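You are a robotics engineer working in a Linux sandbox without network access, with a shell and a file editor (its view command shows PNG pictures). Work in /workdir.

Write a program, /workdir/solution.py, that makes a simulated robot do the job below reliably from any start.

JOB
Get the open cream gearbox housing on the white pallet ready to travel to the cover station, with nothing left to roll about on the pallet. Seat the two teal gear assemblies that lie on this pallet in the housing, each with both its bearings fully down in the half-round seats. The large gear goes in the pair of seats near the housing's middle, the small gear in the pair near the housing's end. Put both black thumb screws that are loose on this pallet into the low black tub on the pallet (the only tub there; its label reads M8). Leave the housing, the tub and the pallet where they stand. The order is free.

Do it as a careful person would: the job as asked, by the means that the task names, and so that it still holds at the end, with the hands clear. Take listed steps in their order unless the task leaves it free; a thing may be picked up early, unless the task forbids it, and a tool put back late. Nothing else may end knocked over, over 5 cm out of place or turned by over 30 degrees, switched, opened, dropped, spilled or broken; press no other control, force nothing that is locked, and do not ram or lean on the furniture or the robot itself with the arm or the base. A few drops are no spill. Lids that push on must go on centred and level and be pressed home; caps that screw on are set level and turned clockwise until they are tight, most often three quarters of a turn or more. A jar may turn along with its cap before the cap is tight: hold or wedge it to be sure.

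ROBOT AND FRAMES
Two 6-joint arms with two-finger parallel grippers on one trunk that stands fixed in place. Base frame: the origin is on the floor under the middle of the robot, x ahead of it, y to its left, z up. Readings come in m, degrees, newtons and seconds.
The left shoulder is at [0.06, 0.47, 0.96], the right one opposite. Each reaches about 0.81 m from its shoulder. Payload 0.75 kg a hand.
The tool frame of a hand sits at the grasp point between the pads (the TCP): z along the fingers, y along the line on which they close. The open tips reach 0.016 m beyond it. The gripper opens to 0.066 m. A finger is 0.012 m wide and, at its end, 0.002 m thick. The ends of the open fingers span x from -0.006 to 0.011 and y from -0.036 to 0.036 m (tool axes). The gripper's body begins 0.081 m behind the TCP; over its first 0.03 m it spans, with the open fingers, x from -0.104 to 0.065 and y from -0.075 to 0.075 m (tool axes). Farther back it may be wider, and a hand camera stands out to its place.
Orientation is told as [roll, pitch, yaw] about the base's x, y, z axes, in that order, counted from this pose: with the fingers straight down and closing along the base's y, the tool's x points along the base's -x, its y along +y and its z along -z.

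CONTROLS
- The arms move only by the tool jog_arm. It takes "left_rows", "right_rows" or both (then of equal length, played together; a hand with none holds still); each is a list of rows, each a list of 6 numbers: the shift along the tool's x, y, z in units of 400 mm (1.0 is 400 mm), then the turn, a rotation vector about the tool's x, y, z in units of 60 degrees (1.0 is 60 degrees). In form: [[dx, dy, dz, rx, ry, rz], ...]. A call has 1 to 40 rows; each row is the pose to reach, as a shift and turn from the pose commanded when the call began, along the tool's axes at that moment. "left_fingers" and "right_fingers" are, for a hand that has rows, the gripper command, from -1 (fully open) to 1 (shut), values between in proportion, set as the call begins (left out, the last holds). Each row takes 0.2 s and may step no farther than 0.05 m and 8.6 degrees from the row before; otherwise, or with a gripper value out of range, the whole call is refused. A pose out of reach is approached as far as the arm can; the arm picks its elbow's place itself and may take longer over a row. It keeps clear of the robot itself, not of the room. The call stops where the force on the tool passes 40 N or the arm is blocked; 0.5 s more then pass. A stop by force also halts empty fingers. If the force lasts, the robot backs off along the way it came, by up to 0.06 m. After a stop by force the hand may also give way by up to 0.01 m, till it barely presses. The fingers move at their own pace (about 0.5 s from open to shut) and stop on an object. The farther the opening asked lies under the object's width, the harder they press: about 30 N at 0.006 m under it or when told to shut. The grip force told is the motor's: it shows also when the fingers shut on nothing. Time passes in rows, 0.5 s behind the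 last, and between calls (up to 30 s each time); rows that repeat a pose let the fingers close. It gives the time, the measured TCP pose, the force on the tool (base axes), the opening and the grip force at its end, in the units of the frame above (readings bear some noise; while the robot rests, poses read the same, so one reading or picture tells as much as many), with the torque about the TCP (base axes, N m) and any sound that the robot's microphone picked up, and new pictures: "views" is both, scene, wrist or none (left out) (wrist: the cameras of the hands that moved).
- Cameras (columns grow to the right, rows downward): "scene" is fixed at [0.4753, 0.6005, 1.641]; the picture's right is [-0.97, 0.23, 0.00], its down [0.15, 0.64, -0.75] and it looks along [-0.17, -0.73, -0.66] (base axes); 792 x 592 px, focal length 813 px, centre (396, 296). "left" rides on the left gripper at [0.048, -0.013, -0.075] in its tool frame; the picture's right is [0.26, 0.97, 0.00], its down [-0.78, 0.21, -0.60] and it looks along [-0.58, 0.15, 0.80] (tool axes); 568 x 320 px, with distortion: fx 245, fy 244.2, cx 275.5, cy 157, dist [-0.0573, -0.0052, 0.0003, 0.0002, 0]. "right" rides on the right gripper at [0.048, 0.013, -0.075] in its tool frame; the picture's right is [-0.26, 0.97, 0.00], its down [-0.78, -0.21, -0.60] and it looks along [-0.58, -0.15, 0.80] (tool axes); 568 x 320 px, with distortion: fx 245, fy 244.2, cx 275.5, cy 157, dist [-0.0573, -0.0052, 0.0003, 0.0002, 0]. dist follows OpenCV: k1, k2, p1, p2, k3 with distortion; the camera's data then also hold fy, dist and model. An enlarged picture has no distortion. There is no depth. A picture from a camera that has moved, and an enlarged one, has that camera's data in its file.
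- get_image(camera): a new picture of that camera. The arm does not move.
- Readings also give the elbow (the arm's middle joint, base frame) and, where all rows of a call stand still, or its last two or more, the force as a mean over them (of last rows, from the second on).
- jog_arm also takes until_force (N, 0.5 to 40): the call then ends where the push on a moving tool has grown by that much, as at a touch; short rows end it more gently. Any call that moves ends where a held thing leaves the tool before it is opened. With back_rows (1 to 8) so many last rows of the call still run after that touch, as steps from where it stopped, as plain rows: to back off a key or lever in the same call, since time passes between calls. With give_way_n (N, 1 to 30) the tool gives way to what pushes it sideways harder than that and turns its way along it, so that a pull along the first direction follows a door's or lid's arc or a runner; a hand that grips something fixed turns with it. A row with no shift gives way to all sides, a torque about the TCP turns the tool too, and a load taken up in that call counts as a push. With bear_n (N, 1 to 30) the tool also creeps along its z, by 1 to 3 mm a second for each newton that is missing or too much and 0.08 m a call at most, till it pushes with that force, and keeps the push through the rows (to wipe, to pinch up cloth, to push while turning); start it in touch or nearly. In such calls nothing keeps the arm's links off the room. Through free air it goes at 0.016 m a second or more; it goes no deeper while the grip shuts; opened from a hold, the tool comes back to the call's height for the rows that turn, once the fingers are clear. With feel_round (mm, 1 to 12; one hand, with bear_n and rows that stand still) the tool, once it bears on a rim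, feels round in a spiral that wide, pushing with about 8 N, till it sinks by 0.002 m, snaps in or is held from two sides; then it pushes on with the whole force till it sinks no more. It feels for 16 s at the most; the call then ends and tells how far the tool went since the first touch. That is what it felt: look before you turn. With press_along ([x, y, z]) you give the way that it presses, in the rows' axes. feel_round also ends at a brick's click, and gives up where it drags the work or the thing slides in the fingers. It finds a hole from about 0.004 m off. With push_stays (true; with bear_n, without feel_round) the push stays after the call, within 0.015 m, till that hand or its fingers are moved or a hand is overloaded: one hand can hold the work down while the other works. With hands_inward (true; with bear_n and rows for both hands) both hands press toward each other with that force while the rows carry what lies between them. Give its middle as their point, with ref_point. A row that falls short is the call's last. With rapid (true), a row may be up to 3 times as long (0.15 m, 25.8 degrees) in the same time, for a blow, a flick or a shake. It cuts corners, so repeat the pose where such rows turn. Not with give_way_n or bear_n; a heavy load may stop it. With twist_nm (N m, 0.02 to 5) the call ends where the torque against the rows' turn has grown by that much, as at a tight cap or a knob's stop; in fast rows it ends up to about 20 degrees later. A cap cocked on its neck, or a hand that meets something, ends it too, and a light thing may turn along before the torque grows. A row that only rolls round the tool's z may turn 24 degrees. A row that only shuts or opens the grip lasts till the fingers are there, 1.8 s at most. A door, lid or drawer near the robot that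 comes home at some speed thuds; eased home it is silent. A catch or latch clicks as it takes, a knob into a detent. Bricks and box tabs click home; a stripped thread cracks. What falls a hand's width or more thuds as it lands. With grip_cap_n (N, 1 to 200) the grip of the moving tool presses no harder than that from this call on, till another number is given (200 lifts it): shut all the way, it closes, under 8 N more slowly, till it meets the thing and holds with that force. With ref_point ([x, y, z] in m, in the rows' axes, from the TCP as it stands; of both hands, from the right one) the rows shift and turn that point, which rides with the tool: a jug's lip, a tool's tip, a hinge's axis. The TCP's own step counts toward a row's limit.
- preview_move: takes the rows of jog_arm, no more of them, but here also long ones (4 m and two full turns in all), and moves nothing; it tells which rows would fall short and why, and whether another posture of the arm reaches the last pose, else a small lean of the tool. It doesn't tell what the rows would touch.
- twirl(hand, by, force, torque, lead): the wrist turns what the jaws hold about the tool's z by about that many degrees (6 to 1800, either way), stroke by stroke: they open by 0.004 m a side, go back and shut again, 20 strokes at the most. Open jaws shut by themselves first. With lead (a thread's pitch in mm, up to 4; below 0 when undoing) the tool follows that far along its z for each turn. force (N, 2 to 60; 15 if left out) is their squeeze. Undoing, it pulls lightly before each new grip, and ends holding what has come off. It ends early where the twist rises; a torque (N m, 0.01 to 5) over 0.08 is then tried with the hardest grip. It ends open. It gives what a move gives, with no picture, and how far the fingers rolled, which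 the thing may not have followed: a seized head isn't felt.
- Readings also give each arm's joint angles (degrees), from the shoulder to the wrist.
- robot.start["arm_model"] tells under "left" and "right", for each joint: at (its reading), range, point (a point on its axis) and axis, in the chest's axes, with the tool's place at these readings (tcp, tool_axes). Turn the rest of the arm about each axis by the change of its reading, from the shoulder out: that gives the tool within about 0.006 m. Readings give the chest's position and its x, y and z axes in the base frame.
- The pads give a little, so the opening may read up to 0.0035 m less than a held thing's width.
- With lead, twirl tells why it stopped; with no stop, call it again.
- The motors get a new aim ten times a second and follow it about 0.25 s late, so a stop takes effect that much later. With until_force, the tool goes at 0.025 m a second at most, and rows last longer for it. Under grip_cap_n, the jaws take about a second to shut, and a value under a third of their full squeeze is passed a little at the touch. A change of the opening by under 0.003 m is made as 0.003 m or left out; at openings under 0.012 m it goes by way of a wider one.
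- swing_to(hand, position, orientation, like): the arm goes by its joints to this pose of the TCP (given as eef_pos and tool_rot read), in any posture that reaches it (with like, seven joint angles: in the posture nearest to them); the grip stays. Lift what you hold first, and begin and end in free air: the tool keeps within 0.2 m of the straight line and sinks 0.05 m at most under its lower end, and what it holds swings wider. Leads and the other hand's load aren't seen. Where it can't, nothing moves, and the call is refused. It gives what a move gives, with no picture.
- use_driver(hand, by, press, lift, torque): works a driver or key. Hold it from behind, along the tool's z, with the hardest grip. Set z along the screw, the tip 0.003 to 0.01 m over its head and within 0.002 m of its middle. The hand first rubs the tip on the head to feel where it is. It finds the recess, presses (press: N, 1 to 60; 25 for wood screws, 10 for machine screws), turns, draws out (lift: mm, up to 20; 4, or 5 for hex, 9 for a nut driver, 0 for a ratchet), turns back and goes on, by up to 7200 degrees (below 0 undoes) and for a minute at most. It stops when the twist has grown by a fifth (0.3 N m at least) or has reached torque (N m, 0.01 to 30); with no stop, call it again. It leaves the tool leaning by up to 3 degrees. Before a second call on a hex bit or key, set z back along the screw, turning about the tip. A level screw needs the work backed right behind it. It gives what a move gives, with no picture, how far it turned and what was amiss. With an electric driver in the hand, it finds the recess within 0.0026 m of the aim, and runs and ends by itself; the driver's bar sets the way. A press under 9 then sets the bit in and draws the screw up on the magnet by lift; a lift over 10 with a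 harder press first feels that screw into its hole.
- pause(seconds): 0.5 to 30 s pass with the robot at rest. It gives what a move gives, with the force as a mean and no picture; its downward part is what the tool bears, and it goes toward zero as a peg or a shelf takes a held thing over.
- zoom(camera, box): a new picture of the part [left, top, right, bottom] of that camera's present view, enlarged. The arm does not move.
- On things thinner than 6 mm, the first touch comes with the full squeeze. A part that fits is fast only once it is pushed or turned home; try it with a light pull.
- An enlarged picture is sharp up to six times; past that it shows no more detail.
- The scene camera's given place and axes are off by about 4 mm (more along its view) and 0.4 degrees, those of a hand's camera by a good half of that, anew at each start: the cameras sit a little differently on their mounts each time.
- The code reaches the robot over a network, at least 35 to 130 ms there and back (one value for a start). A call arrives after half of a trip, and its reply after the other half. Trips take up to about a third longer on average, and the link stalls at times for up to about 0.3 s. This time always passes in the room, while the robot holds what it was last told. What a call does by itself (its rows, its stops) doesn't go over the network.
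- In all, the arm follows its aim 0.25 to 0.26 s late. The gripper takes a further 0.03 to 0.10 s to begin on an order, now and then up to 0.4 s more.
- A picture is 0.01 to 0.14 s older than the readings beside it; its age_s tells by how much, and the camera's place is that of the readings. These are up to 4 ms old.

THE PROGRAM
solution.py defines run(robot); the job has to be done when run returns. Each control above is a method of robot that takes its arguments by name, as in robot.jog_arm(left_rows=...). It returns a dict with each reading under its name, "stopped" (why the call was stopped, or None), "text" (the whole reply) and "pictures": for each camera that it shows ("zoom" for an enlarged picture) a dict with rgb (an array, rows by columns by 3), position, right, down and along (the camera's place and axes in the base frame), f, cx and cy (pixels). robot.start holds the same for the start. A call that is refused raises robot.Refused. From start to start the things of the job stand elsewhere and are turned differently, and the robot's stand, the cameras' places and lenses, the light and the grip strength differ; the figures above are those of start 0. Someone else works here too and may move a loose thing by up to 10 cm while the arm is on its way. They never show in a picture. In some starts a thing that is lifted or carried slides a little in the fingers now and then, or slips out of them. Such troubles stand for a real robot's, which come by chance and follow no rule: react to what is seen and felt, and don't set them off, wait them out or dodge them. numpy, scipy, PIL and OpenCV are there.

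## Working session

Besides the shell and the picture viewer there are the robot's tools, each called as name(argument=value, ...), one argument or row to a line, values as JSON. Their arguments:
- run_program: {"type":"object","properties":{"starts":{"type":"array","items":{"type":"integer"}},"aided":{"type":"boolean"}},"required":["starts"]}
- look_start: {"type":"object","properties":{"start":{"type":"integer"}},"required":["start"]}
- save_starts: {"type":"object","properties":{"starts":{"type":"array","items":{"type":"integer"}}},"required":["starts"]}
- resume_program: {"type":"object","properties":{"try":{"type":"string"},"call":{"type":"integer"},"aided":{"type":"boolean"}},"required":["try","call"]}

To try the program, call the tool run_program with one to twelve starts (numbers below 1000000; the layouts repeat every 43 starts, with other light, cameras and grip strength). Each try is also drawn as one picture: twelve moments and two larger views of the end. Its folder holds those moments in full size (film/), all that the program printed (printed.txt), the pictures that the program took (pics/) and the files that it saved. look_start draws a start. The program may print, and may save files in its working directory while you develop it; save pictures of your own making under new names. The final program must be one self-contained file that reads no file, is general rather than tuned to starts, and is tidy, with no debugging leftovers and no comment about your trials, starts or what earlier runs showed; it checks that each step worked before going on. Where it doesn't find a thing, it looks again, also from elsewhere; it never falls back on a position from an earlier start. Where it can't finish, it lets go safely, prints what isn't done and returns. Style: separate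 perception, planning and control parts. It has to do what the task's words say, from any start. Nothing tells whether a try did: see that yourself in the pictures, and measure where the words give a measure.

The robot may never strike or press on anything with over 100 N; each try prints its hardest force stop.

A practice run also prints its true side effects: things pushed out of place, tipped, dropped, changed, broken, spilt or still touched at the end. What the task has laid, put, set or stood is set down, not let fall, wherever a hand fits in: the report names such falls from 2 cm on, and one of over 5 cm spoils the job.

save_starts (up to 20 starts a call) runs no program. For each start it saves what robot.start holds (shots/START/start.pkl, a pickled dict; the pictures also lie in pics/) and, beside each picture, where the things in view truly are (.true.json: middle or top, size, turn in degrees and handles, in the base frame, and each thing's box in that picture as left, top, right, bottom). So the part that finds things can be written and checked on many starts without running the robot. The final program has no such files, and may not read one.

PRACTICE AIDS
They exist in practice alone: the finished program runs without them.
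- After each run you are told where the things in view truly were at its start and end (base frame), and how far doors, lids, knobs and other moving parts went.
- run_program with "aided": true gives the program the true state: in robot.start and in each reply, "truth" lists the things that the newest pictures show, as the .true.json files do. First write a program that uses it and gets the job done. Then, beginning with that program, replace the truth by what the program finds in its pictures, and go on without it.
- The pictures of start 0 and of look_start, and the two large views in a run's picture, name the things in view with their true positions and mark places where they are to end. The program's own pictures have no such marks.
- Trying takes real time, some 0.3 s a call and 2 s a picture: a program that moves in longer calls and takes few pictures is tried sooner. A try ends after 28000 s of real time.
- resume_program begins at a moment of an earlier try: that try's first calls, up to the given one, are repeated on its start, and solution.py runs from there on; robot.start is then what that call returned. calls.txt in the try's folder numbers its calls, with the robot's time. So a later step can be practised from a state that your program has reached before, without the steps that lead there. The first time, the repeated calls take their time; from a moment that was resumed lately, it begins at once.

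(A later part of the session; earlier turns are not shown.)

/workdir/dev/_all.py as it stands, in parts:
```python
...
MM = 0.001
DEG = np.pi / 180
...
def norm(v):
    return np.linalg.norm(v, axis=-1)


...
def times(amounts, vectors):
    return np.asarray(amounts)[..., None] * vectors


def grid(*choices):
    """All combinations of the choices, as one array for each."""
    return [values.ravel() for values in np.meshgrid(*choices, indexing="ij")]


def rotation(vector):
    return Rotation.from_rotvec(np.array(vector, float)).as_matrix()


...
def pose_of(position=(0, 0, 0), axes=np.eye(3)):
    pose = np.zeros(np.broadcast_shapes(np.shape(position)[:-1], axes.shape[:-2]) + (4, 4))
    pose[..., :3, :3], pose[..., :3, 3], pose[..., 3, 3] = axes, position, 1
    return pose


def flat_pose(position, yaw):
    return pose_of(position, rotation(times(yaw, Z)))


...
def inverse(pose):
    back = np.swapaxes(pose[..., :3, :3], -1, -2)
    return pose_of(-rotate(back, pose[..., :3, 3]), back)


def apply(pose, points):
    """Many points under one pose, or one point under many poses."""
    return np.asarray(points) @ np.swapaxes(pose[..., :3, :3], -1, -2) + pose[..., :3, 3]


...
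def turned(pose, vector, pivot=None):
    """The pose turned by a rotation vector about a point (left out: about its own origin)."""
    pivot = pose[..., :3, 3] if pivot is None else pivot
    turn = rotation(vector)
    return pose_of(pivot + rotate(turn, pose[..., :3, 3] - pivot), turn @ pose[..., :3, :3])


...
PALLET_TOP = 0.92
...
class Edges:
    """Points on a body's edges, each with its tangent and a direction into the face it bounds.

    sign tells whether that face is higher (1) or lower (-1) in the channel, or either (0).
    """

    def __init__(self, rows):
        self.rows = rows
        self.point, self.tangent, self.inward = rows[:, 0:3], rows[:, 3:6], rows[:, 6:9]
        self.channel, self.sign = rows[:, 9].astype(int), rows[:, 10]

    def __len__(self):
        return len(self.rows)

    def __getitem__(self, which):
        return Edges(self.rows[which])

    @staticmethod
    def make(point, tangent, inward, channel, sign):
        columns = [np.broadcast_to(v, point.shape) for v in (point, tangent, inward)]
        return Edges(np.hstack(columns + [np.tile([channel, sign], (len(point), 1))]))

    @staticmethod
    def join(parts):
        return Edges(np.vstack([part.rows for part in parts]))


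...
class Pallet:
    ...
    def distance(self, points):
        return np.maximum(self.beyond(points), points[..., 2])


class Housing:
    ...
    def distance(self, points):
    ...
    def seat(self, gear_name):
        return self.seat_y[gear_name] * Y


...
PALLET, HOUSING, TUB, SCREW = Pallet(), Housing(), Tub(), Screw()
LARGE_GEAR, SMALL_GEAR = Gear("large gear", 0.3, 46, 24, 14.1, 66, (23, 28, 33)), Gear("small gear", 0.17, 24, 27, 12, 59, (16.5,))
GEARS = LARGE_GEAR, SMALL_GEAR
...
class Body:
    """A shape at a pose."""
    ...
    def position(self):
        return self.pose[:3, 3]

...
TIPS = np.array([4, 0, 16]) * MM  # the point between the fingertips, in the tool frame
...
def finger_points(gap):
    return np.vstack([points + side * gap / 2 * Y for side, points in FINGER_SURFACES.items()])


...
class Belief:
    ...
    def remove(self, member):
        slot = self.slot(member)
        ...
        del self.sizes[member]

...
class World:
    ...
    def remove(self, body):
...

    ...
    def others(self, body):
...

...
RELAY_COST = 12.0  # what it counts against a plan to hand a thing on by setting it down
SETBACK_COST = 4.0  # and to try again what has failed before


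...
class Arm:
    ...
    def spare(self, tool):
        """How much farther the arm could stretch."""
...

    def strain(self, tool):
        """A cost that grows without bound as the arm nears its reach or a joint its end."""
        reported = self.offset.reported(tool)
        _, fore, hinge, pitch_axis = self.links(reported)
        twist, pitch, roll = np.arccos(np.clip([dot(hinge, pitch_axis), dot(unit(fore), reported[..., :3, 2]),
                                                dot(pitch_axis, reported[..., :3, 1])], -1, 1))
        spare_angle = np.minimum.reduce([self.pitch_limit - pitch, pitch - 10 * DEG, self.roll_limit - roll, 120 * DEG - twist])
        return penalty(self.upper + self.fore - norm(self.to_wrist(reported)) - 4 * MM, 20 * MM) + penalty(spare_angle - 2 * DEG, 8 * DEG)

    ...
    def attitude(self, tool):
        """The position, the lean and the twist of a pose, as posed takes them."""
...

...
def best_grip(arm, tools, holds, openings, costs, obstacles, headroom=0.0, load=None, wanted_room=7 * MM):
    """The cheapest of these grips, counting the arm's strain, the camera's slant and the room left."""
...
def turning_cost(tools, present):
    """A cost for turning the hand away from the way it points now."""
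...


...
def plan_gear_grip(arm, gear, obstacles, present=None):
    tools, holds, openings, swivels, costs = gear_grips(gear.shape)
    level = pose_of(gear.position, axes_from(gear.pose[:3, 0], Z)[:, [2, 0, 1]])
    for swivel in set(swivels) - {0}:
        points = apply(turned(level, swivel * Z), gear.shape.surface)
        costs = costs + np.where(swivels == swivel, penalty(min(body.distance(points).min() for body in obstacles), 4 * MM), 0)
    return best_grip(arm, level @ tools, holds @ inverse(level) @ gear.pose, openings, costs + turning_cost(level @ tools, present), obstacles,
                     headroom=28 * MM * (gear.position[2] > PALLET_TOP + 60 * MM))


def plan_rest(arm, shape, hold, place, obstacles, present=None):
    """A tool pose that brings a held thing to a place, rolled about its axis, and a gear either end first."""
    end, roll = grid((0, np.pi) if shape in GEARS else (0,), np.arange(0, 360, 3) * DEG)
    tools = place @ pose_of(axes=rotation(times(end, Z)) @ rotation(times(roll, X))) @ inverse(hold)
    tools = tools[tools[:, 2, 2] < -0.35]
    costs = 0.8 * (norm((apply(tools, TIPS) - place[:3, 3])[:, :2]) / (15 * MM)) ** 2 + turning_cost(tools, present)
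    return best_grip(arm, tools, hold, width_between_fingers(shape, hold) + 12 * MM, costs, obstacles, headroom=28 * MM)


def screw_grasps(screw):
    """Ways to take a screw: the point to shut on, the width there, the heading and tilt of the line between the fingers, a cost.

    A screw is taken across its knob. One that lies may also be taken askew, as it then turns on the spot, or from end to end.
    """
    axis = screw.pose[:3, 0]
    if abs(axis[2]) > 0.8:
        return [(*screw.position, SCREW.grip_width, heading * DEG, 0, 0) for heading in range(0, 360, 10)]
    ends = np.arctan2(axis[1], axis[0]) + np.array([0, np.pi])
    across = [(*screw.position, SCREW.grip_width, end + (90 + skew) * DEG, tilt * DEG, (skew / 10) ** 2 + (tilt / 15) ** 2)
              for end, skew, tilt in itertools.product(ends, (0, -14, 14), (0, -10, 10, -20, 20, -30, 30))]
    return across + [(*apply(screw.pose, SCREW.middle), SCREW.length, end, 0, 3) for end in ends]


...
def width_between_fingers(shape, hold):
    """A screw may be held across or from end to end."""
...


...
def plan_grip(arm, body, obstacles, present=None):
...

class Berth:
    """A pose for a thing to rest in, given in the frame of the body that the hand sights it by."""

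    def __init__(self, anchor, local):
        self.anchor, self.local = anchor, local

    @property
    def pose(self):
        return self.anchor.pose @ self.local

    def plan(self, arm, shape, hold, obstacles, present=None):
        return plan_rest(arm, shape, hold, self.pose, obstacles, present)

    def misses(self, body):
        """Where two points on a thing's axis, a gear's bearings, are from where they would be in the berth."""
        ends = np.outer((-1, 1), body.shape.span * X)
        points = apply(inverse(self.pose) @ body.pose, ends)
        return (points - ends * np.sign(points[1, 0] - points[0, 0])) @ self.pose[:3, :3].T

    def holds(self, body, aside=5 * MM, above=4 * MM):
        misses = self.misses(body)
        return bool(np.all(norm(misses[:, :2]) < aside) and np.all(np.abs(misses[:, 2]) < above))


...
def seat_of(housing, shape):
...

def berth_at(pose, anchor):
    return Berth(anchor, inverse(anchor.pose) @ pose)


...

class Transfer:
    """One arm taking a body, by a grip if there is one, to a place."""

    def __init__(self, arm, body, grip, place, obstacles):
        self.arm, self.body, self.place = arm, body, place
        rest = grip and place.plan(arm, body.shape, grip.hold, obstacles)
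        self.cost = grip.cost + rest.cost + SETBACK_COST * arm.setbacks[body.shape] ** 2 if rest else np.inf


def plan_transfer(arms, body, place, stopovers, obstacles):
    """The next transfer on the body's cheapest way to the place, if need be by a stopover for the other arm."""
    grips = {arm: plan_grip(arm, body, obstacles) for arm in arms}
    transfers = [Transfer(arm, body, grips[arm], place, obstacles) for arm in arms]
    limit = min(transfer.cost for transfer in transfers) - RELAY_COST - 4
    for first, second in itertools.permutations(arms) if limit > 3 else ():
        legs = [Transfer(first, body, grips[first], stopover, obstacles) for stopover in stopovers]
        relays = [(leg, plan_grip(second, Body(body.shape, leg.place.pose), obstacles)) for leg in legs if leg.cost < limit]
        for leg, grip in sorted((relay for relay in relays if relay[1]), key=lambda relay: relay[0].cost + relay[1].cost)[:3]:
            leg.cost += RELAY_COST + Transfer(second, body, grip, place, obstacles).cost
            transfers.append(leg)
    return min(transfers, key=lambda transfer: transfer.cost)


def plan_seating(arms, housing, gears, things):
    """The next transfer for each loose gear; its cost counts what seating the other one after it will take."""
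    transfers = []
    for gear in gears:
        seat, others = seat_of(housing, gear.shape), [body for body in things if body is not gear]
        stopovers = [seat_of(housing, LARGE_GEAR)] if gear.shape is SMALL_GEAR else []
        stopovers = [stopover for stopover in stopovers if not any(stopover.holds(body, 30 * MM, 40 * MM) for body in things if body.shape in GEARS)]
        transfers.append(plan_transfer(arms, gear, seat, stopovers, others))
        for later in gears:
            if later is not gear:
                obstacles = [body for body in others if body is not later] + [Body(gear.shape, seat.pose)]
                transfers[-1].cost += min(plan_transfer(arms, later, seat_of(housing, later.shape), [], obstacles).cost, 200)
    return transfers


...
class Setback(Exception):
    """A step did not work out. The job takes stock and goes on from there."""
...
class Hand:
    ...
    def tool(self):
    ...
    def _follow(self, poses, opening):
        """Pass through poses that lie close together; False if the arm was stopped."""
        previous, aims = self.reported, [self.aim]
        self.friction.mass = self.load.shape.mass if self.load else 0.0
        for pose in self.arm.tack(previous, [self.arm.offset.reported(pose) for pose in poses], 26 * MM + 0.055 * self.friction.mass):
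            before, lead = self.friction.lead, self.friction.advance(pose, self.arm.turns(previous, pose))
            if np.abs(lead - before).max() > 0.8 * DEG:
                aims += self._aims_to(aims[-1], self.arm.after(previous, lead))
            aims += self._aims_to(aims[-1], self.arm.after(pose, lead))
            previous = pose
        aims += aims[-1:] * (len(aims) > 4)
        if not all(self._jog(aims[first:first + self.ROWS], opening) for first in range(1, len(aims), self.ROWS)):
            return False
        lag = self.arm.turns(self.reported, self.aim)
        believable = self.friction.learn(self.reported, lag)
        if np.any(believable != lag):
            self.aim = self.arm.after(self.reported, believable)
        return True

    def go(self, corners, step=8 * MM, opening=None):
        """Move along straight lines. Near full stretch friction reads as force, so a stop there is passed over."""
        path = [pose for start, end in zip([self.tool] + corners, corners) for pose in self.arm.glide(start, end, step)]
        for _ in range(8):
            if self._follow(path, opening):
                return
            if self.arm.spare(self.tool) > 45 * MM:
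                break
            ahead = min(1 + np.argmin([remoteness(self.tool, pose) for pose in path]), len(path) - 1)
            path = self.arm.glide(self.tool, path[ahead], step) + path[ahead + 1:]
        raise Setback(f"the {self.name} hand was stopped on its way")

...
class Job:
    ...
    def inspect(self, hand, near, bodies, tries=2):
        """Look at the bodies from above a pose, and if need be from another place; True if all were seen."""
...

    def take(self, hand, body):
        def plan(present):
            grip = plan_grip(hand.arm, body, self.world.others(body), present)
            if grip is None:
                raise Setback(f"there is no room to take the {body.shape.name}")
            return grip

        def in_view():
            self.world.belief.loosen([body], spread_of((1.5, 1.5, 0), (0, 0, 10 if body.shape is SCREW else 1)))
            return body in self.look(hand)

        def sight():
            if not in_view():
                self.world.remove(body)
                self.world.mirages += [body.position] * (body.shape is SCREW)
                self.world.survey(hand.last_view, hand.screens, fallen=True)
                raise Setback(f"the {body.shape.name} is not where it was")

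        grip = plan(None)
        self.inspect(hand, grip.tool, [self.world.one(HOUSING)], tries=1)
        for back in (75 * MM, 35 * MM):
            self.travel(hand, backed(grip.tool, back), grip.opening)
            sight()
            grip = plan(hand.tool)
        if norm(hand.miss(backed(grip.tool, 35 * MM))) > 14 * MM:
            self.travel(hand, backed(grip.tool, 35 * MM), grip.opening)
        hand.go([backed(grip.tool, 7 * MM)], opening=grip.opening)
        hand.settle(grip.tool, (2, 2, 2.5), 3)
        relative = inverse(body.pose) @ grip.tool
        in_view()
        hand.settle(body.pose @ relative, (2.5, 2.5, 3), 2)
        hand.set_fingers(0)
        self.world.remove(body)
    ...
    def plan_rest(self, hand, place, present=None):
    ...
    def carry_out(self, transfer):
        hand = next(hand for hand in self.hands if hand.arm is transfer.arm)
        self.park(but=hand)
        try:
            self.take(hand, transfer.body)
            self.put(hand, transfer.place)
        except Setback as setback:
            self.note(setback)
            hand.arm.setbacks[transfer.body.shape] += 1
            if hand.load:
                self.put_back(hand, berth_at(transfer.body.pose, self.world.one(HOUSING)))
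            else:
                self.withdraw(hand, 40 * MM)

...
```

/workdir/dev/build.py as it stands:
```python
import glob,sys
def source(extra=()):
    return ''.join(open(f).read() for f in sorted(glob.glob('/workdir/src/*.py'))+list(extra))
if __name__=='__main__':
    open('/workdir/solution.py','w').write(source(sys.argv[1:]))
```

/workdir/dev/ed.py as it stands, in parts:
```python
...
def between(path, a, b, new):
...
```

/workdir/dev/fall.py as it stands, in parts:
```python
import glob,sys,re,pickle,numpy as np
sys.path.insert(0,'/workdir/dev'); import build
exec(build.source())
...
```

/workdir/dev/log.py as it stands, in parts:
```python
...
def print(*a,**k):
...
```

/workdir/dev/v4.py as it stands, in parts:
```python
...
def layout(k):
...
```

View /tmp/m.png

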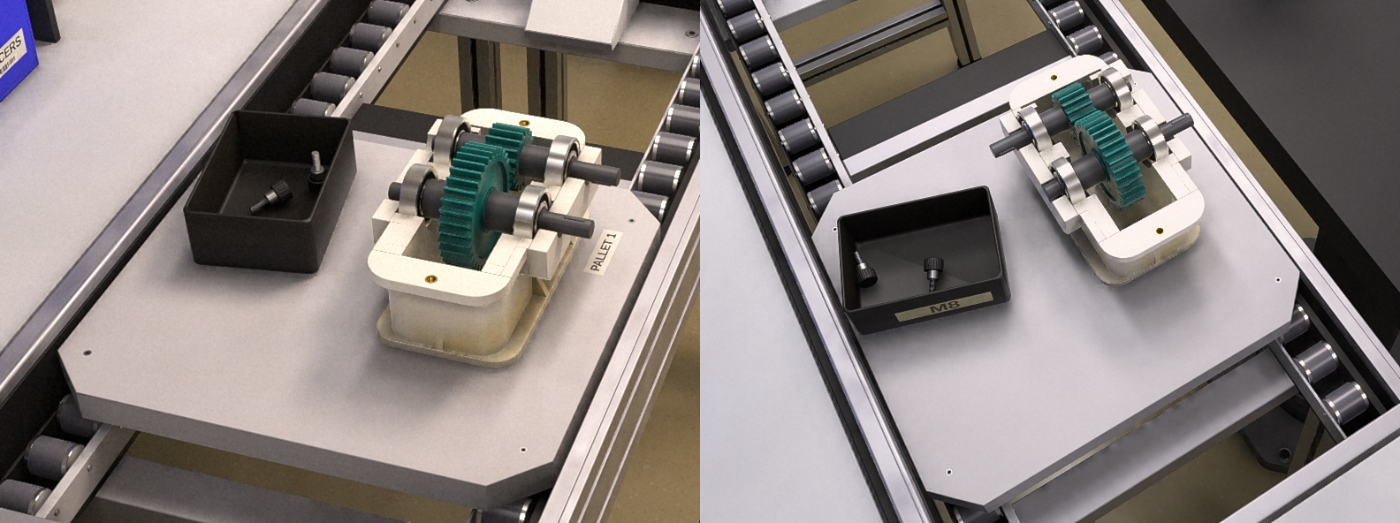

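```bash
cd /workdir && grep -n "seat_of\|\.seat(\|plan_grip(" src/*.py | cut -c1-170; awk '/== take large/{c++} c==1' runs/028_start88/log.txt | grep -v "^find\|^look" | cut -c1-150 | head -60; awk '/== take large/{c++} c==2' runs/028_start88/log.txt | grep -v "^find\|^look" | cut -c1-150 | head -24
```

```text
src/d_planning.py:321:def plan_grip(arm, body, obstacles, present=None):
src/d_planning.py:363:def seat_of(housing, shape):
src/d_planning.py:364:    return Berth(housing, pose_of(HOUSING.seat(shape.name)))
src/d_planning.py:390:    grips = {arm: plan_grip(arm, body, obstacles) for arm in arms}
src/d_planning.py:395:        relays = [(leg, plan_grip(second, Body(body.shape, leg.place.pose), obstacles)) for leg in legs if leg.cost < limit]
src/d_planning.py:406:        seat, others = seat_of(housing, gear.shape), [body for body in things if body is not gear]
src/d_planning.py:407:        stopovers = [seat_of(housing, LARGE_GEAR)] if gear.shape is SMALL_GEAR else []
src/d_planning.py:413:                transfers[-1].cost += min(plan_transfer(arms, later, seat_of(housing, later.shape), [], obstacles).cost, 200)
src/f_job.py:121:            grip = plan_grip(hand.arm, body, self.world.others(body), present)
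src/f_job.py:268:        return [gear for shape in GEARS for gear in self.world.all(shape) if not seat_of(housing, shape).holds(gear)]
== take large gear left t306
  mv 33 miss [-1.   2.   9.9] 0.7deg |F|14 sp65 gap 65.7
  mv  9 miss [1.2 0.2 2.1] 0.2deg |F| 8 sp55 gap 52.1
  mv  7 miss [-0.6  0.8 -1.7] 0.7deg |F|13 sp41 gap 52.1
  mv  4 miss [ 0.   1.2 -4.3] 0.8deg |F|28 sp29 gap 52.1
  mv  1 miss [-0.4 -0.5  5.6] 0.5deg |F|15 sp28 gap 52.1
  mv  1 miss [ 0.4  0.1 -2.8] 0.5deg |F|13 sp29 gap 52.1
  mv  1 miss [ 0.2  0.6 -3.1] 0.5deg |F|20 sp30 gap 52.1
  settled [-0.6  0.7 -3.4] (2, 2, 2.5)
  mv  1 miss [ 1.  -0.3 -0.9] 0.5deg |F|23 sp23 gap 52.1
  settled [ 1.  -0.3 -0.9] (2.5, 2.5, 3)
  STOP row 10  force at 40 N (the reading spare 22
  mv  4 miss [  3.8   0.  -28.1] 1.1deg |F|17 sp22 gap 23.9
  STOP row 9 ( he force on the tool passed it spare 21
  mv  4 miss [  4.    0.  -24.2] 2.0deg |F| 5 sp21 gap 23.9
  STOP row 8 ( he force on the tool passed it spare 20
  mv  4 miss [  6.5   1.2 -15.5] 0.8deg |F|14 sp20 gap 23.9
  STOP row 10  force at 40 N (the reading spare 20
  mv  3 miss [  1.2  -0.1 -13.3] 2.0deg |F|21 sp20 gap 23.9
  STOP row 8 ( he force on the tool passed it spare 18
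  mv  3 miss [ 5.7  1.5 -3.6] 1.0deg |F| 7 sp18 gap 23.9
  STOP row 9 ( he force on the tool passed it spare 18
  mv  1 miss [ 3.   0.6 -3.5] 1.7deg |F|32 sp18 gap 23.9
  STOP row 6 ( he force on the tool passed it spare 18
  mv  1 miss [ 3.8  1.9 -1.9] 1.6deg |F|29 sp18 gap 23.9
  STOP row 8 ( he force on the tool passed it spare 17
  mv  1 miss [3.9 0.7 4.5] 1.0deg |F|13 sp17 gap 23.9
!! Setback: the left hand was stopped on its way.
== put_back large gear left t355
== set_down large gear left t355
  rest 2.4 [-62.  -22.5   0.  139.8] [673.5  99.1 965.6] sp23 [-2.   2.8 32.3 -1.8  2.3 32.7]
  STOP row 11  force at 40 N (the reading spare 14
  mv  4 miss [ 6.4 -1.   1.5] 2.2deg |F|10 sp14 gap 23.9
  STOP row 7 ( he force on the tool passed it spare 13
  mv  2 miss [6.8 0.7 9.5] 2.2deg |F|12 sp13 gap 23.9
  STOP row 8 ( he force on the tool passed it spare 12
  mv  2 miss [ 7.   2.  16.9] 2.3deg |F| 1 sp12 gap 23.9
  STOP row 7 ( he force on the tool passed it spare 12
  mv  3 miss [ 7.   3.  19.4] 2.3deg |F|29 sp12 gap 23.9
  STOP row 8 ( he force on the tool passed it spare 10
  mv  3 miss [ 5.2  3.4 31.9] 2.0deg |F| 8 sp10 gap 23.9
  STOP row 5 ( he force on the tool passed it spare 10
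  mv  5 miss [ 7.6  4.4 34.4] 2.2deg |F| 2 sp10 gap 23.9
  mv  5 miss [-0.6 -1.4 -3.2] 0.3deg |F|14 sp28 gap 23.9
  rest 1.9 [-60.9 -24.    0.  140.1] [673.6  99.  965.5] sp27 [-13.3   1.1  36.1 -13.8   2.3  37.4]
  mv  2 miss [-2.5 -1.9 -1.8] 0.5deg |F|32 sp21 gap 23.9
  mv  1 miss [1.4 0.2 6.4] 0.7deg |F|13 sp19 gap 23.9
  mv  1 miss [ 0.2 -1.6  3.2] 0.7deg |F|11 sp19 gap 23.9
  mv  1 miss [-1.4 -1.2  1.3] 0.1deg |F|16 sp19 gap 23.9
  mv  1 miss [1.3 0.4 2.7] 0.8deg |F|12 sp20 gap 23.9
  settled [1.2 0.4 2.7] (0.8, 2, 3)
  mv 24 miss [-1.5 -1.  -2.1] 0.5deg |F|15 sp26 gap 23.9
  bearings large [-3.  -1.5  7.8 -2.9 -1.8  7.5] True
  mv  2 miss [ 1.3 -0.5  4.2] 0.2deg |F|10 sp27 gap 23.9
  mv  1 miss [-2.3 -0.9 -1.3] 0.9deg |F|15 sp27 gap 23.9
  mv  1 miss [ 0.6 -1.4  2.2] 0.5deg |F| 7 sp27 gap 23.9
  settled [ 0.2 -1.4  3.1] (2, 2, 2.5)
  bearings large [-0.7 -1.7  3.5 -0.5 -2.2  2.8] True
  mv  2 miss [-0.1 -0.7 -0.2] 0.5deg |F| 8 sp24 gap 35.7
  mv  6 miss [-1.2  0.4 -3.6] 1.4deg |F|14 sp39 gap 35.7
== take large gear left t412
  mv 33 miss [-1.8 -1.1 14.8] 1.3deg |F|10 sp33 gap 65.7
  mv  7 miss [-2.3 -1.  -4.7] 0.6deg |F|10 sp61 gap 46.0
  mv  7 miss [ 0.7  0.8 -1.7] 0.8deg |F|13 sp44 gap 46.0
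  mv  4 miss [ 0.1  0.2 -7.1] 0.9deg |F|28 sp30 gap 46.0
  mv  1 miss [-0.   0.4  1.5] 0.6deg |F| 8 sp29 gap 46.0
  settled [-0.7  0.4  1.7] (2, 2, 2.5)
  settled [-1.  -0.1  1.8] (2.5, 2.5, 3)
  mv  4 miss [  0.5   0.1 -24.5] 2.3deg |F|40 sp27 gap 23.6
  STOP row 3 ( he force on the tool passed it spare 26
  mv  3 miss [  0.5   1.2 -21.2] 2.3deg |F| 8 sp26 gap 23.6
  STOP row 8 ( he force on the tool passed it spare 26
  mv  3 miss [  1.2  -3.  -14.9] 1.3deg |F|12 sp26 gap 23.6
  mv  2 miss [ 1.7  2.4 14. ] 1.2deg |F| 9 sp27 gap 23.6
  mv  2 miss [ 0.1 -0.8 -3.6] 0.2deg |F|12 sp32 gap 23.6
== put large gear left t450
  rest 1.1 [-50.8  -0.4   0.  138. ] [489.  -30.2 998.2] sp39 [170.8 150.9  -9.3 179.3 111.9  -9.2]
  mv 15 miss [ 0.4 -2.3  4. ] 0.5deg |F|11 sp32 gap 23.6
== set_down large gear left t460
  rest 1.1 [-51.   -0.5   0.  137.8] [488.8 -30.2 998.2] sp40 [-13.4  27.   77.6 -13.4  26.9  77.5]
  mv  8 miss [ 2.  -2.3  0.2] 0.3deg |F|19 sp26 gap 23.6
  rest 1.2 [-50.7   0.3   0.  137.8] [488.8 -30.2 998.2] sp37 [-1.1 -1.9 39.4 -1.1 -2.2 37.7]
  mv  2 miss [ -2.2   1.  -10.7] 2.4deg |F|28 sp31 gap 23.6
  mv  2 miss [-1.6 -0.1  0.7] 1.1deg |F|12 sp28 gap 23.6
```

```bash
cd /workdir && cat > /tmp/e.py <<'E'
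import sys; sys.path.insert(0,'/workdir/dev'); from ed import *
sub(D,'''    return best_grip(arm, level @ tools, holds @ inverse(level) @ gear.pose, openings, costs + turning_cost(level @ tools, present), obstacles,
                     headroom=28 * MM * (gear.position[2] > PALLET_TOP + 60 * MM))
''','''    tools = level @ tools
    costs = costs + (np.maximum(arm.easy_reach(gear.shape.mass) - arm.spare(tools), 0) / (8 * MM)) ** 2 + turning_cost(tools, present)
    return best_grip(arm, tools, holds @ inverse(level) @ gear.pose, openings, costs, obstacles,
                     headroom=28 * MM * (gear.position[2] > PALLET_TOP + 60 * MM))
''')
sub(D,'''    def strain(self, tool):''','''    @staticmethod
    def easy_reach(mass):
        """The reach to spare with which the arm lifts this mass freely."""
        return 26 * MM + 0.055 * mass

    def strain(self, tool):''')
sub(E,'26 * MM + 0.055 * self.friction.mass','self.arm.easy_reach(self.friction.mass)')
E
cat > dev/par.py <<'E'
from v4 import *
for k in (2,3,21,26,0,30):
    B,pal=layout(k); H=B['housing']; a=ARMS['left']; out=''
    for name in ('small','large'):
        gear=B[name]; obst=[H,B['tub']]+([B['large']] if name=='small' else [Body(SMALL_GEAR,seat_of(H,SMALL_GEAR).pose)])
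        g=plan_gear_grip(a,gear,obst); sw=np.degrees(np.arcsin(g.tool[:3,1]@np.cross(Z,gear.pose[:3,0])))
        room=min(gear.shape.discs.distance(apply(inverse(gear.pose)@g.tool,finger_points(g.opening))).min(),1)
        out+=' | %s cost %.1f spare %.0f swivel %.0f open %.0f room %.1f att %s tips %s'%(name,g.cost,a.spare(g.tool)*1000,sw,g.opening*1000,room*1000,(a.attitude(g.tool)[3:]/DEG).round(),((apply(g.tool,TIPS)-gear.position)*1000).round())
    print(k,out)
E
cd dev && python par.py; cd ..; python /tmp/e.py; cd dev; python par.py
```

```text
2  | small cost 0.8 spare 65 swivel 0 open 46 room 8.4 att [-33.   0.   0. 125.] tips [ 0.  6. 15.] | large cost 6.3 spare 22 swivel 20 open 52 room 7.1 att [-62. -23.   0. 139.] tips [ 0. 11. 31.]
3  | small cost 0.7 spare 103 swivel 0 open 46 room 8.5 att [-21.   0.   0. 124.] tips [ 0.  6. 15.] | large cost 2.1 spare 35 swivel 8 open 46 room 6.4 att [-56.  -8.   0. 126.] tips [ 0.  7. 22.]
21  | small cost 0.7 spare 103 swivel 0 open 46 room 8.5 att [-21.   0.   0. 124.] tips [ 0.  6. 15.] | large cost 2.5 spare 35 swivel 8 open 46 room 6.4 att [-56.  -8.   0. 126.] tips [ 0.  7. 22.]
26  | small cost 0.6 spare 131 swivel 0 open 46 room 8.5 att [-18.   0.   0. 113.] tips [ 0.  5. 16.] | large cost 1.7 spare 33 swivel 4 open 46 room 8.2 att [-54.  -4.   0. 113.] tips [ 0.  6. 22.]
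0  | small cost 0.6 spare 119 swivel 0 open 46 room 8.5 att [-21.   0.   0. 132.] tips [ 0.  6. 15.] | large cost 1.3 spare 40 swivel 0 open 46 room 9.3 att [-54.   0.   0. 124.] tips [ 0.  6. 22.]
30  | small cost 0.7 spare 103 swivel 0 open 46 room 8.5 att [-21.   0.   0. 124.] tips [ 0.  6. 15.] | large cost 2.1 spare 35 swivel 8 open 46 room 6.4 att [-56.  -8.   0. 126.] tips [ 0.  7. 22.]
2  | small cost 0.8 spare 65 swivel 0 open 46 room 8.4 att [-33.   0.   0. 125.] tips [ 0.  6. 15.] | large cost 8.0 spare 42 swivel 28 open 52 room 5.0 att [-58. -31.   0. 147.] tips [ 0. 11. 31.]
3  | small cost 0.7 spare 103 swivel 0 open 46 room 8.5 att [-21.   0.   0. 124.] tips [ 0.  6. 15.] | large cost 2.3 spare 43 swivel 8 open 46 room 8.8 att [-62.  -9.   0. 126.] tips [ 0.  9. 26.]
21  | small cost 0.7 spare 103 swivel 0 open 46 room 8.5 att [-21.   0.   0. 124.] tips [ 0.  6. 15.] | large cost 2.7 spare 43 swivel 8 open 46 room 8.8 att [-62.  -9.   0. 126.] tips [ 0.  9. 26.]
26  | small cost 0.6 spare 131 swivel 0 open 46 room 8.5 att [-18.   0.   0. 113.] tips [ 0.  5. 16.] | large cost 1.9 spare 41 swivel 8 open 46 room 7.1 att [-51.  -7.   0. 117.] tips [ 0.  6. 22.]
0  | small cost 0.6 spare 119 swivel 0 open 46 room 8.5 att [-21.   0.   0. 132.] tips [ 0.  6. 15.] | large cost 1.3 spare 45 swivel 0 open 46 room 9.1 att [-57.   0.   0. 124.] tips [ 0.  7. 22.]
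30  | small cost 0.7 spare 103 swivel 0 open 46 room 8.5 att [-21.   0.   0. 124.] tips [ 0.  6. 15.] | large cost 2.3 spare 43 swivel 8 open 46 room 8.8 att [-62.  -9.   0. 126.] tips [ 0.  9. 26.]
```

```bash
cd /workdir && cat > /tmp/e.py <<'E'
import sys; sys.path.insert(0,'/workdir/dev'); from ed import *
between(D,'def plan_rest(arm, shape','def screw_grasps(','''def plan_rest(arm, shape, hold, place, obstacles, present=None):
    """A tool pose that brings a held thing to a place, rolled about its axis, and a gear if need be the other end first."""
    end, roll = grid((0, np.pi) if shape in GEARS else (0,), np.arange(0, 360, 3) * DEG)
    tools = place @ pose_of(axes=rotation(times(end, Z)) @ rotation(times(roll, X))) @ inverse(hold)
    off_middle = norm((apply(tools, TIPS) - place[:3, 3])[:, :2])
    costs = 0.8 * (off_middle / (15 * MM)) ** 2 + REVERSAL_COST * (end > 0) + turning_cost(tools, present)
    downward = tools[:, 2, 2] < -0.35
    return best_grip(arm, tools[downward], hold, width_between_fingers(shape, hold) + 12 * MM, costs[downward], obstacles, headroom=28 * MM)


''')
sub(D,'''SETBACK_COST = 4.0  # and to try again what has failed before
''','''REVERSAL_COST = 15.0  # to seat a gear the other way round
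SETBACK_COST = 4.0  # and to try again what has failed before
''')
sub(D,'''class Berth:''','''def plan_grips(arm, body, obstacles):
    """The best grip, if there is one, and for a gear the best with the hand the other way round, too."""
    grips = [plan_grip(arm, body, obstacles)]
    if grips[0] and body.shape in GEARS:
        grips.append(plan_grip(arm, body, obstacles, turned(grips[0].tool, np.pi * grips[0].tool[:3, 2])))
    return [grip for grip in grips if grip]


class Berth:''')
between(D,'def seat_of(','def berth_at(','''def seat_of(housing, shape, pair=None):
    """The berth for a gear in its own pair of seats, or in another's. The shafts' long ends point opposite ways."""
    return Berth(housing, flat_pose(HOUSING.seat((pair or shape).name), np.pi * (shape is LARGE_GEAR)))


''')
between(D,'class Transfer:','def plan_seating(','''class Transfer:
    """One arm taking a body to a place, by the grip among these that serves best for both ends of the way."""

    def __init__(self, arm, body, grips, place, obstacles):
        self.arm, self.body, self.place, self.grip, self.cost = arm, body, place, None, np.inf
        for grip in grips:
            rest = place.plan(arm, body.shape, grip.hold, obstacles)
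            if rest and grip.cost + rest.cost < self.cost:
                self.grip, self.cost = grip, grip.cost + rest.cost
        self.cost += SETBACK_COST * arm.setbacks[body.shape] ** 2


def plan_transfer(arms, body, place, stopovers, obstacles):
    """The next transfer on the body's cheapest way to the place, if need be by a stopover for the other arm."""
    grips = {arm: plan_grips(arm, body, obstacles) for arm in arms}
    transfers = [Transfer(arm, body, grips[arm], place, obstacles) for arm in arms]
    limit = min(transfer.cost for transfer in transfers) - RELAY_COST - 4
    for first, second in itertools.permutations(arms) if limit > 3 else ():
        legs = [Transfer(first, body, grips[first], stopover, obstacles) for stopover in stopovers]
        relays = [(leg, plan_grips(second, Body(body.shape, leg.place.pose), obstacles)) for leg in legs if leg.cost < limit]
        for leg, onward in sorted((relay for relay in relays if relay[1]), key=lambda relay: relay[0].cost + relay[1][0].cost)[:3]:
            leg.cost += RELAY_COST + Transfer(second, body, onward, place, obstacles).cost
            transfers.append(leg)
    return min(transfers, key=lambda transfer: transfer.cost)


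''')
sub(D,'stopovers = [seat_of(housing, LARGE_GEAR)] if','stopovers = [seat_of(housing, SMALL_GEAR, LARGE_GEAR)] if')
sub(F,'''    def take(self, hand, body):
        def plan(present):
            grip = plan_grip(hand.arm, body, self.world.others(body), present)
            if grip is None:
                raise Setback(f"there is no room to take the {body.shape.name}")
            return grip

        def in_view():''','''    def take(self, hand, body, grip):
        def in_view():''')
sub(F,'''        grip = plan(None)
        self.inspect(hand, grip.tool''','''        self.inspect(hand, grip.tool''')
sub(F,'''            grip = plan(hand.tool)
''','''            grip = plan_grip(hand.arm, body, self.world.others(body), hand.tool)
            if grip is None:
                raise Setback(f"there is no room to take the {body.shape.name}")
''')
sub(F,'self.take(hand, transfer.body)','self.take(hand, transfer.body, transfer.grip)')
sub(E,'for _ in range(8):\n            if self._follow','for _ in range(12):\n            if self._follow')
E
python /tmp/e.py && cat > dev/par.py <<'E'
from v4 import *
for k in range(32):
    B,pal=layout(k); H=B['housing']; out=''; things=[H,B['tub'],B['small'],B['large']]; loose=[B['small'],B['large']]; t0=time.time()
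    while loose:
        t=min(plan_seating(list(ARMS.values()),H,loose,things),key=lambda t:t.cost)
        r=t.place.plan(t.arm,t.body.shape,t.grip.hold,[b for b in things if b is not t.body]); end=r.tool@r.hold
        out+=' | %s %s cost %.1f (%.1f+%.1f) sp %.0f %.0f dir %+.0f turn %.0f'%(t.body.shape.name[:5],t.arm.name,t.cost,t.grip.cost,r.cost,t.arm.spare(t.grip.tool)*1000,t.arm.spare(r.tool)*1000,end[:3,0]@t.place.pose[:3,0],np.degrees(np.arccos(np.clip(end[:3,0]@t.body.pose[:3,0],-1,1))))
        t.body.pose=end
        if seat_of(H,t.body.shape).holds(t.body): loose.remove(t.body)
    print(k,out,'%.1fs'%(time.time()-t0))
E
cd dev; python par.py
```

```text
0  | small left cost 3.7 (0.6+1.4) sp 119 41 dir +1 turn 0 | large left cost 1.6 (1.3+0.3) sp 45 66 dir +1 turn 0 1.7s
1  | small left cost 3.7 (0.6+1.4) sp 119 41 dir +1 turn 0 | large left cost 1.6 (1.3+0.3) sp 45 66 dir +1 turn 0 1.3s
2  | small left cost 20.6 (1.7+10.1) sp 54 22 dir +1 turn 0 | large left cost 8.8 (8.0+0.8) sp 42 42 dir +1 turn 0 0.8s
3  | small left cost 9.3 (1.2+5.2) sp 92 29 dir +1 turn 3 | large left cost 2.8 (2.3+0.6) sp 43 48 dir +1 turn 3 0.8s
4  | small left cost 3.7 (0.6+1.4) sp 119 41 dir +1 turn 0 | large left cost 1.6 (1.3+0.3) sp 45 66 dir +1 turn 0 1.4s
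5  | small left cost 3.7 (0.6+1.5) sp 119 40 dir +1 turn 0 | large left cost 1.6 (1.3+0.3) sp 44 65 dir +1 turn 0 1.4s
6  | small left cost 4.7 (0.7+1.4) sp 103 43 dir +1 turn 0 | large left cost 2.6 (2.3+0.3) sp 39 71 dir +1 turn 0 0.8s
7  | small left cost 3.7 (0.6+1.5) sp 119 40 dir +1 turn 0 | large left cost 1.6 (1.3+0.3) sp 44 65 dir +1 turn 0 1.3s
8  | small left cost 3.7 (0.6+1.5) sp 119 40 dir +1 turn 0 | large left cost 1.6 (1.3+0.3) sp 44 65 dir +1 turn 0 1.3s
9  | small left cost 3.7 (0.6+1.4) sp 119 41 dir +1 turn 0 | large left cost 1.6 (1.3+0.3) sp 45 66 dir +1 turn 0 1.4s
10  | large left cost 8.1 (1.3+4.7) sp 44 37 dir +1 turn 179 | small left cost 2.1 (1.1+0.9) sp 98 49 dir +1 turn 179 1.9s
11  | large left cost 7.6 (1.3+4.4) sp 44 32 dir +1 turn 171 | small left cost 1.9 (1.1+0.8) sp 98 55 dir +1 turn 171 1.1s
12  | small left cost 2.7 (0.6+0.9) sp 157 49 dir +1 turn 4 | large left cost 1.2 (0.9+0.3) sp 45 69 dir +1 turn 4 0.7s
13  | small left cost 3.0 (0.6+1.0) sp 137 47 dir +1 turn 0 | large left cost 1.4 (1.0+0.3) sp 43 66 dir +1 turn 0 0.8s
14  | small left cost 3.7 (0.6+1.4) sp 119 41 dir +1 turn 0 | large left cost 1.6 (1.3+0.3) sp 45 66 dir +1 turn 0 1.3s
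15  | small left cost 3.3 (0.6+0.7) sp 131 50 dir +1 turn 0 | large left cost 2.0 (1.8+0.2) sp 41 99 dir +1 turn 0 0.7s
16  | small left cost 3.7 (0.6+1.4) sp 119 41 dir +1 turn 0 | large left cost 1.6 (1.3+0.3) sp 45 66 dir +1 turn 0 1.4s
17  | small left cost 4.7 (0.7+1.4) sp 103 43 dir +1 turn 0 | large left cost 2.6 (2.3+0.3) sp 39 71 dir +1 turn 0 0.8s
18  | small left cost 2.4 (0.6+0.7) sp 157 52 dir +1 turn 0 | large left cost 1.2 (0.9+0.3) sp 45 79 dir +1 turn 0 0.8s
19  | small left cost 3.7 (0.6+1.5) sp 119 40 dir +1 turn 0 | large left cost 1.6 (1.3+0.3) sp 44 65 dir +1 turn 0 1.4s
20  | small left cost 4.7 (0.7+1.4) sp 103 43 dir +1 turn 0 | large left cost 2.6 (2.3+0.3) sp 39 71 dir +1 turn 0 0.8s
21  | small left cost 5.1 (0.7+1.4) sp 103 42 dir +1 turn 0 | large left cost 3.0 (2.7+0.3) sp 43 68 dir +1 turn 0 0.8s
22  | small left cost 3.7 (0.6+1.5) sp 119 40 dir +1 turn 0 | large left cost 1.6 (1.3+0.3) sp 44 65 dir +1 turn 0 1.3s
23  | small left cost 3.7 (0.6+1.5) sp 119 40 dir +1 turn 0 | large left cost 1.6 (1.3+0.3) sp 44 65 dir +1 turn 0 1.4s
24  | small left cost 3.7 (0.6+1.4) sp 119 41 dir +1 turn 0 | large left cost 1.6 (1.3+0.3) sp 45 66 dir +1 turn 0 1.4s
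25  | small left cost 4.7 (0.7+1.4) sp 103 43 dir +1 turn 0 | large left cost 2.6 (2.3+0.3) sp 39 71 dir +1 turn 0 0.8s
26  | small left cost 3.4 (0.6+0.7) sp 131 50 dir +1 turn 0 | large left cost 2.1 (1.9+0.2) sp 41 99 dir +1 turn 0 0.7s
27  | small left cost 3.7 (0.6+1.5) sp 119 40 dir +1 turn 0 | large left cost 1.6 (1.3+0.3) sp 44 65 dir +1 turn 0 1.3s
28  | small left cost 4.7 (0.7+1.4) sp 103 43 dir +1 turn 0 | large left cost 2.6 (2.3+0.3) sp 39 71 dir +1 turn 0 0.7s
29  | small left cost 3.0 (0.6+1.0) sp 137 47 dir +1 turn 0 | large left cost 1.4 (1.0+0.3) sp 43 66 dir +1 turn 0 0.8s
30  | small left cost 4.2 (0.7+1.1) sp 103 46 dir +1 turn 5 | large left cost 2.5 (2.3+0.2) sp 43 85 dir +1 turn 5 0.7s
31  | small left cost 3.7 (0.6+1.4) sp 119 41 dir +1 turn 0 | large left cost 1.6 (1.3+0.3) sp 45 66 dir +1 turn 0 1.4s
```

```bash
cd /workdir && python dev/build.py dev/log.py dev/aid.py && python -c "import ast;ast.parse(open('solution.py').read())"
```

```text
(no output)
```

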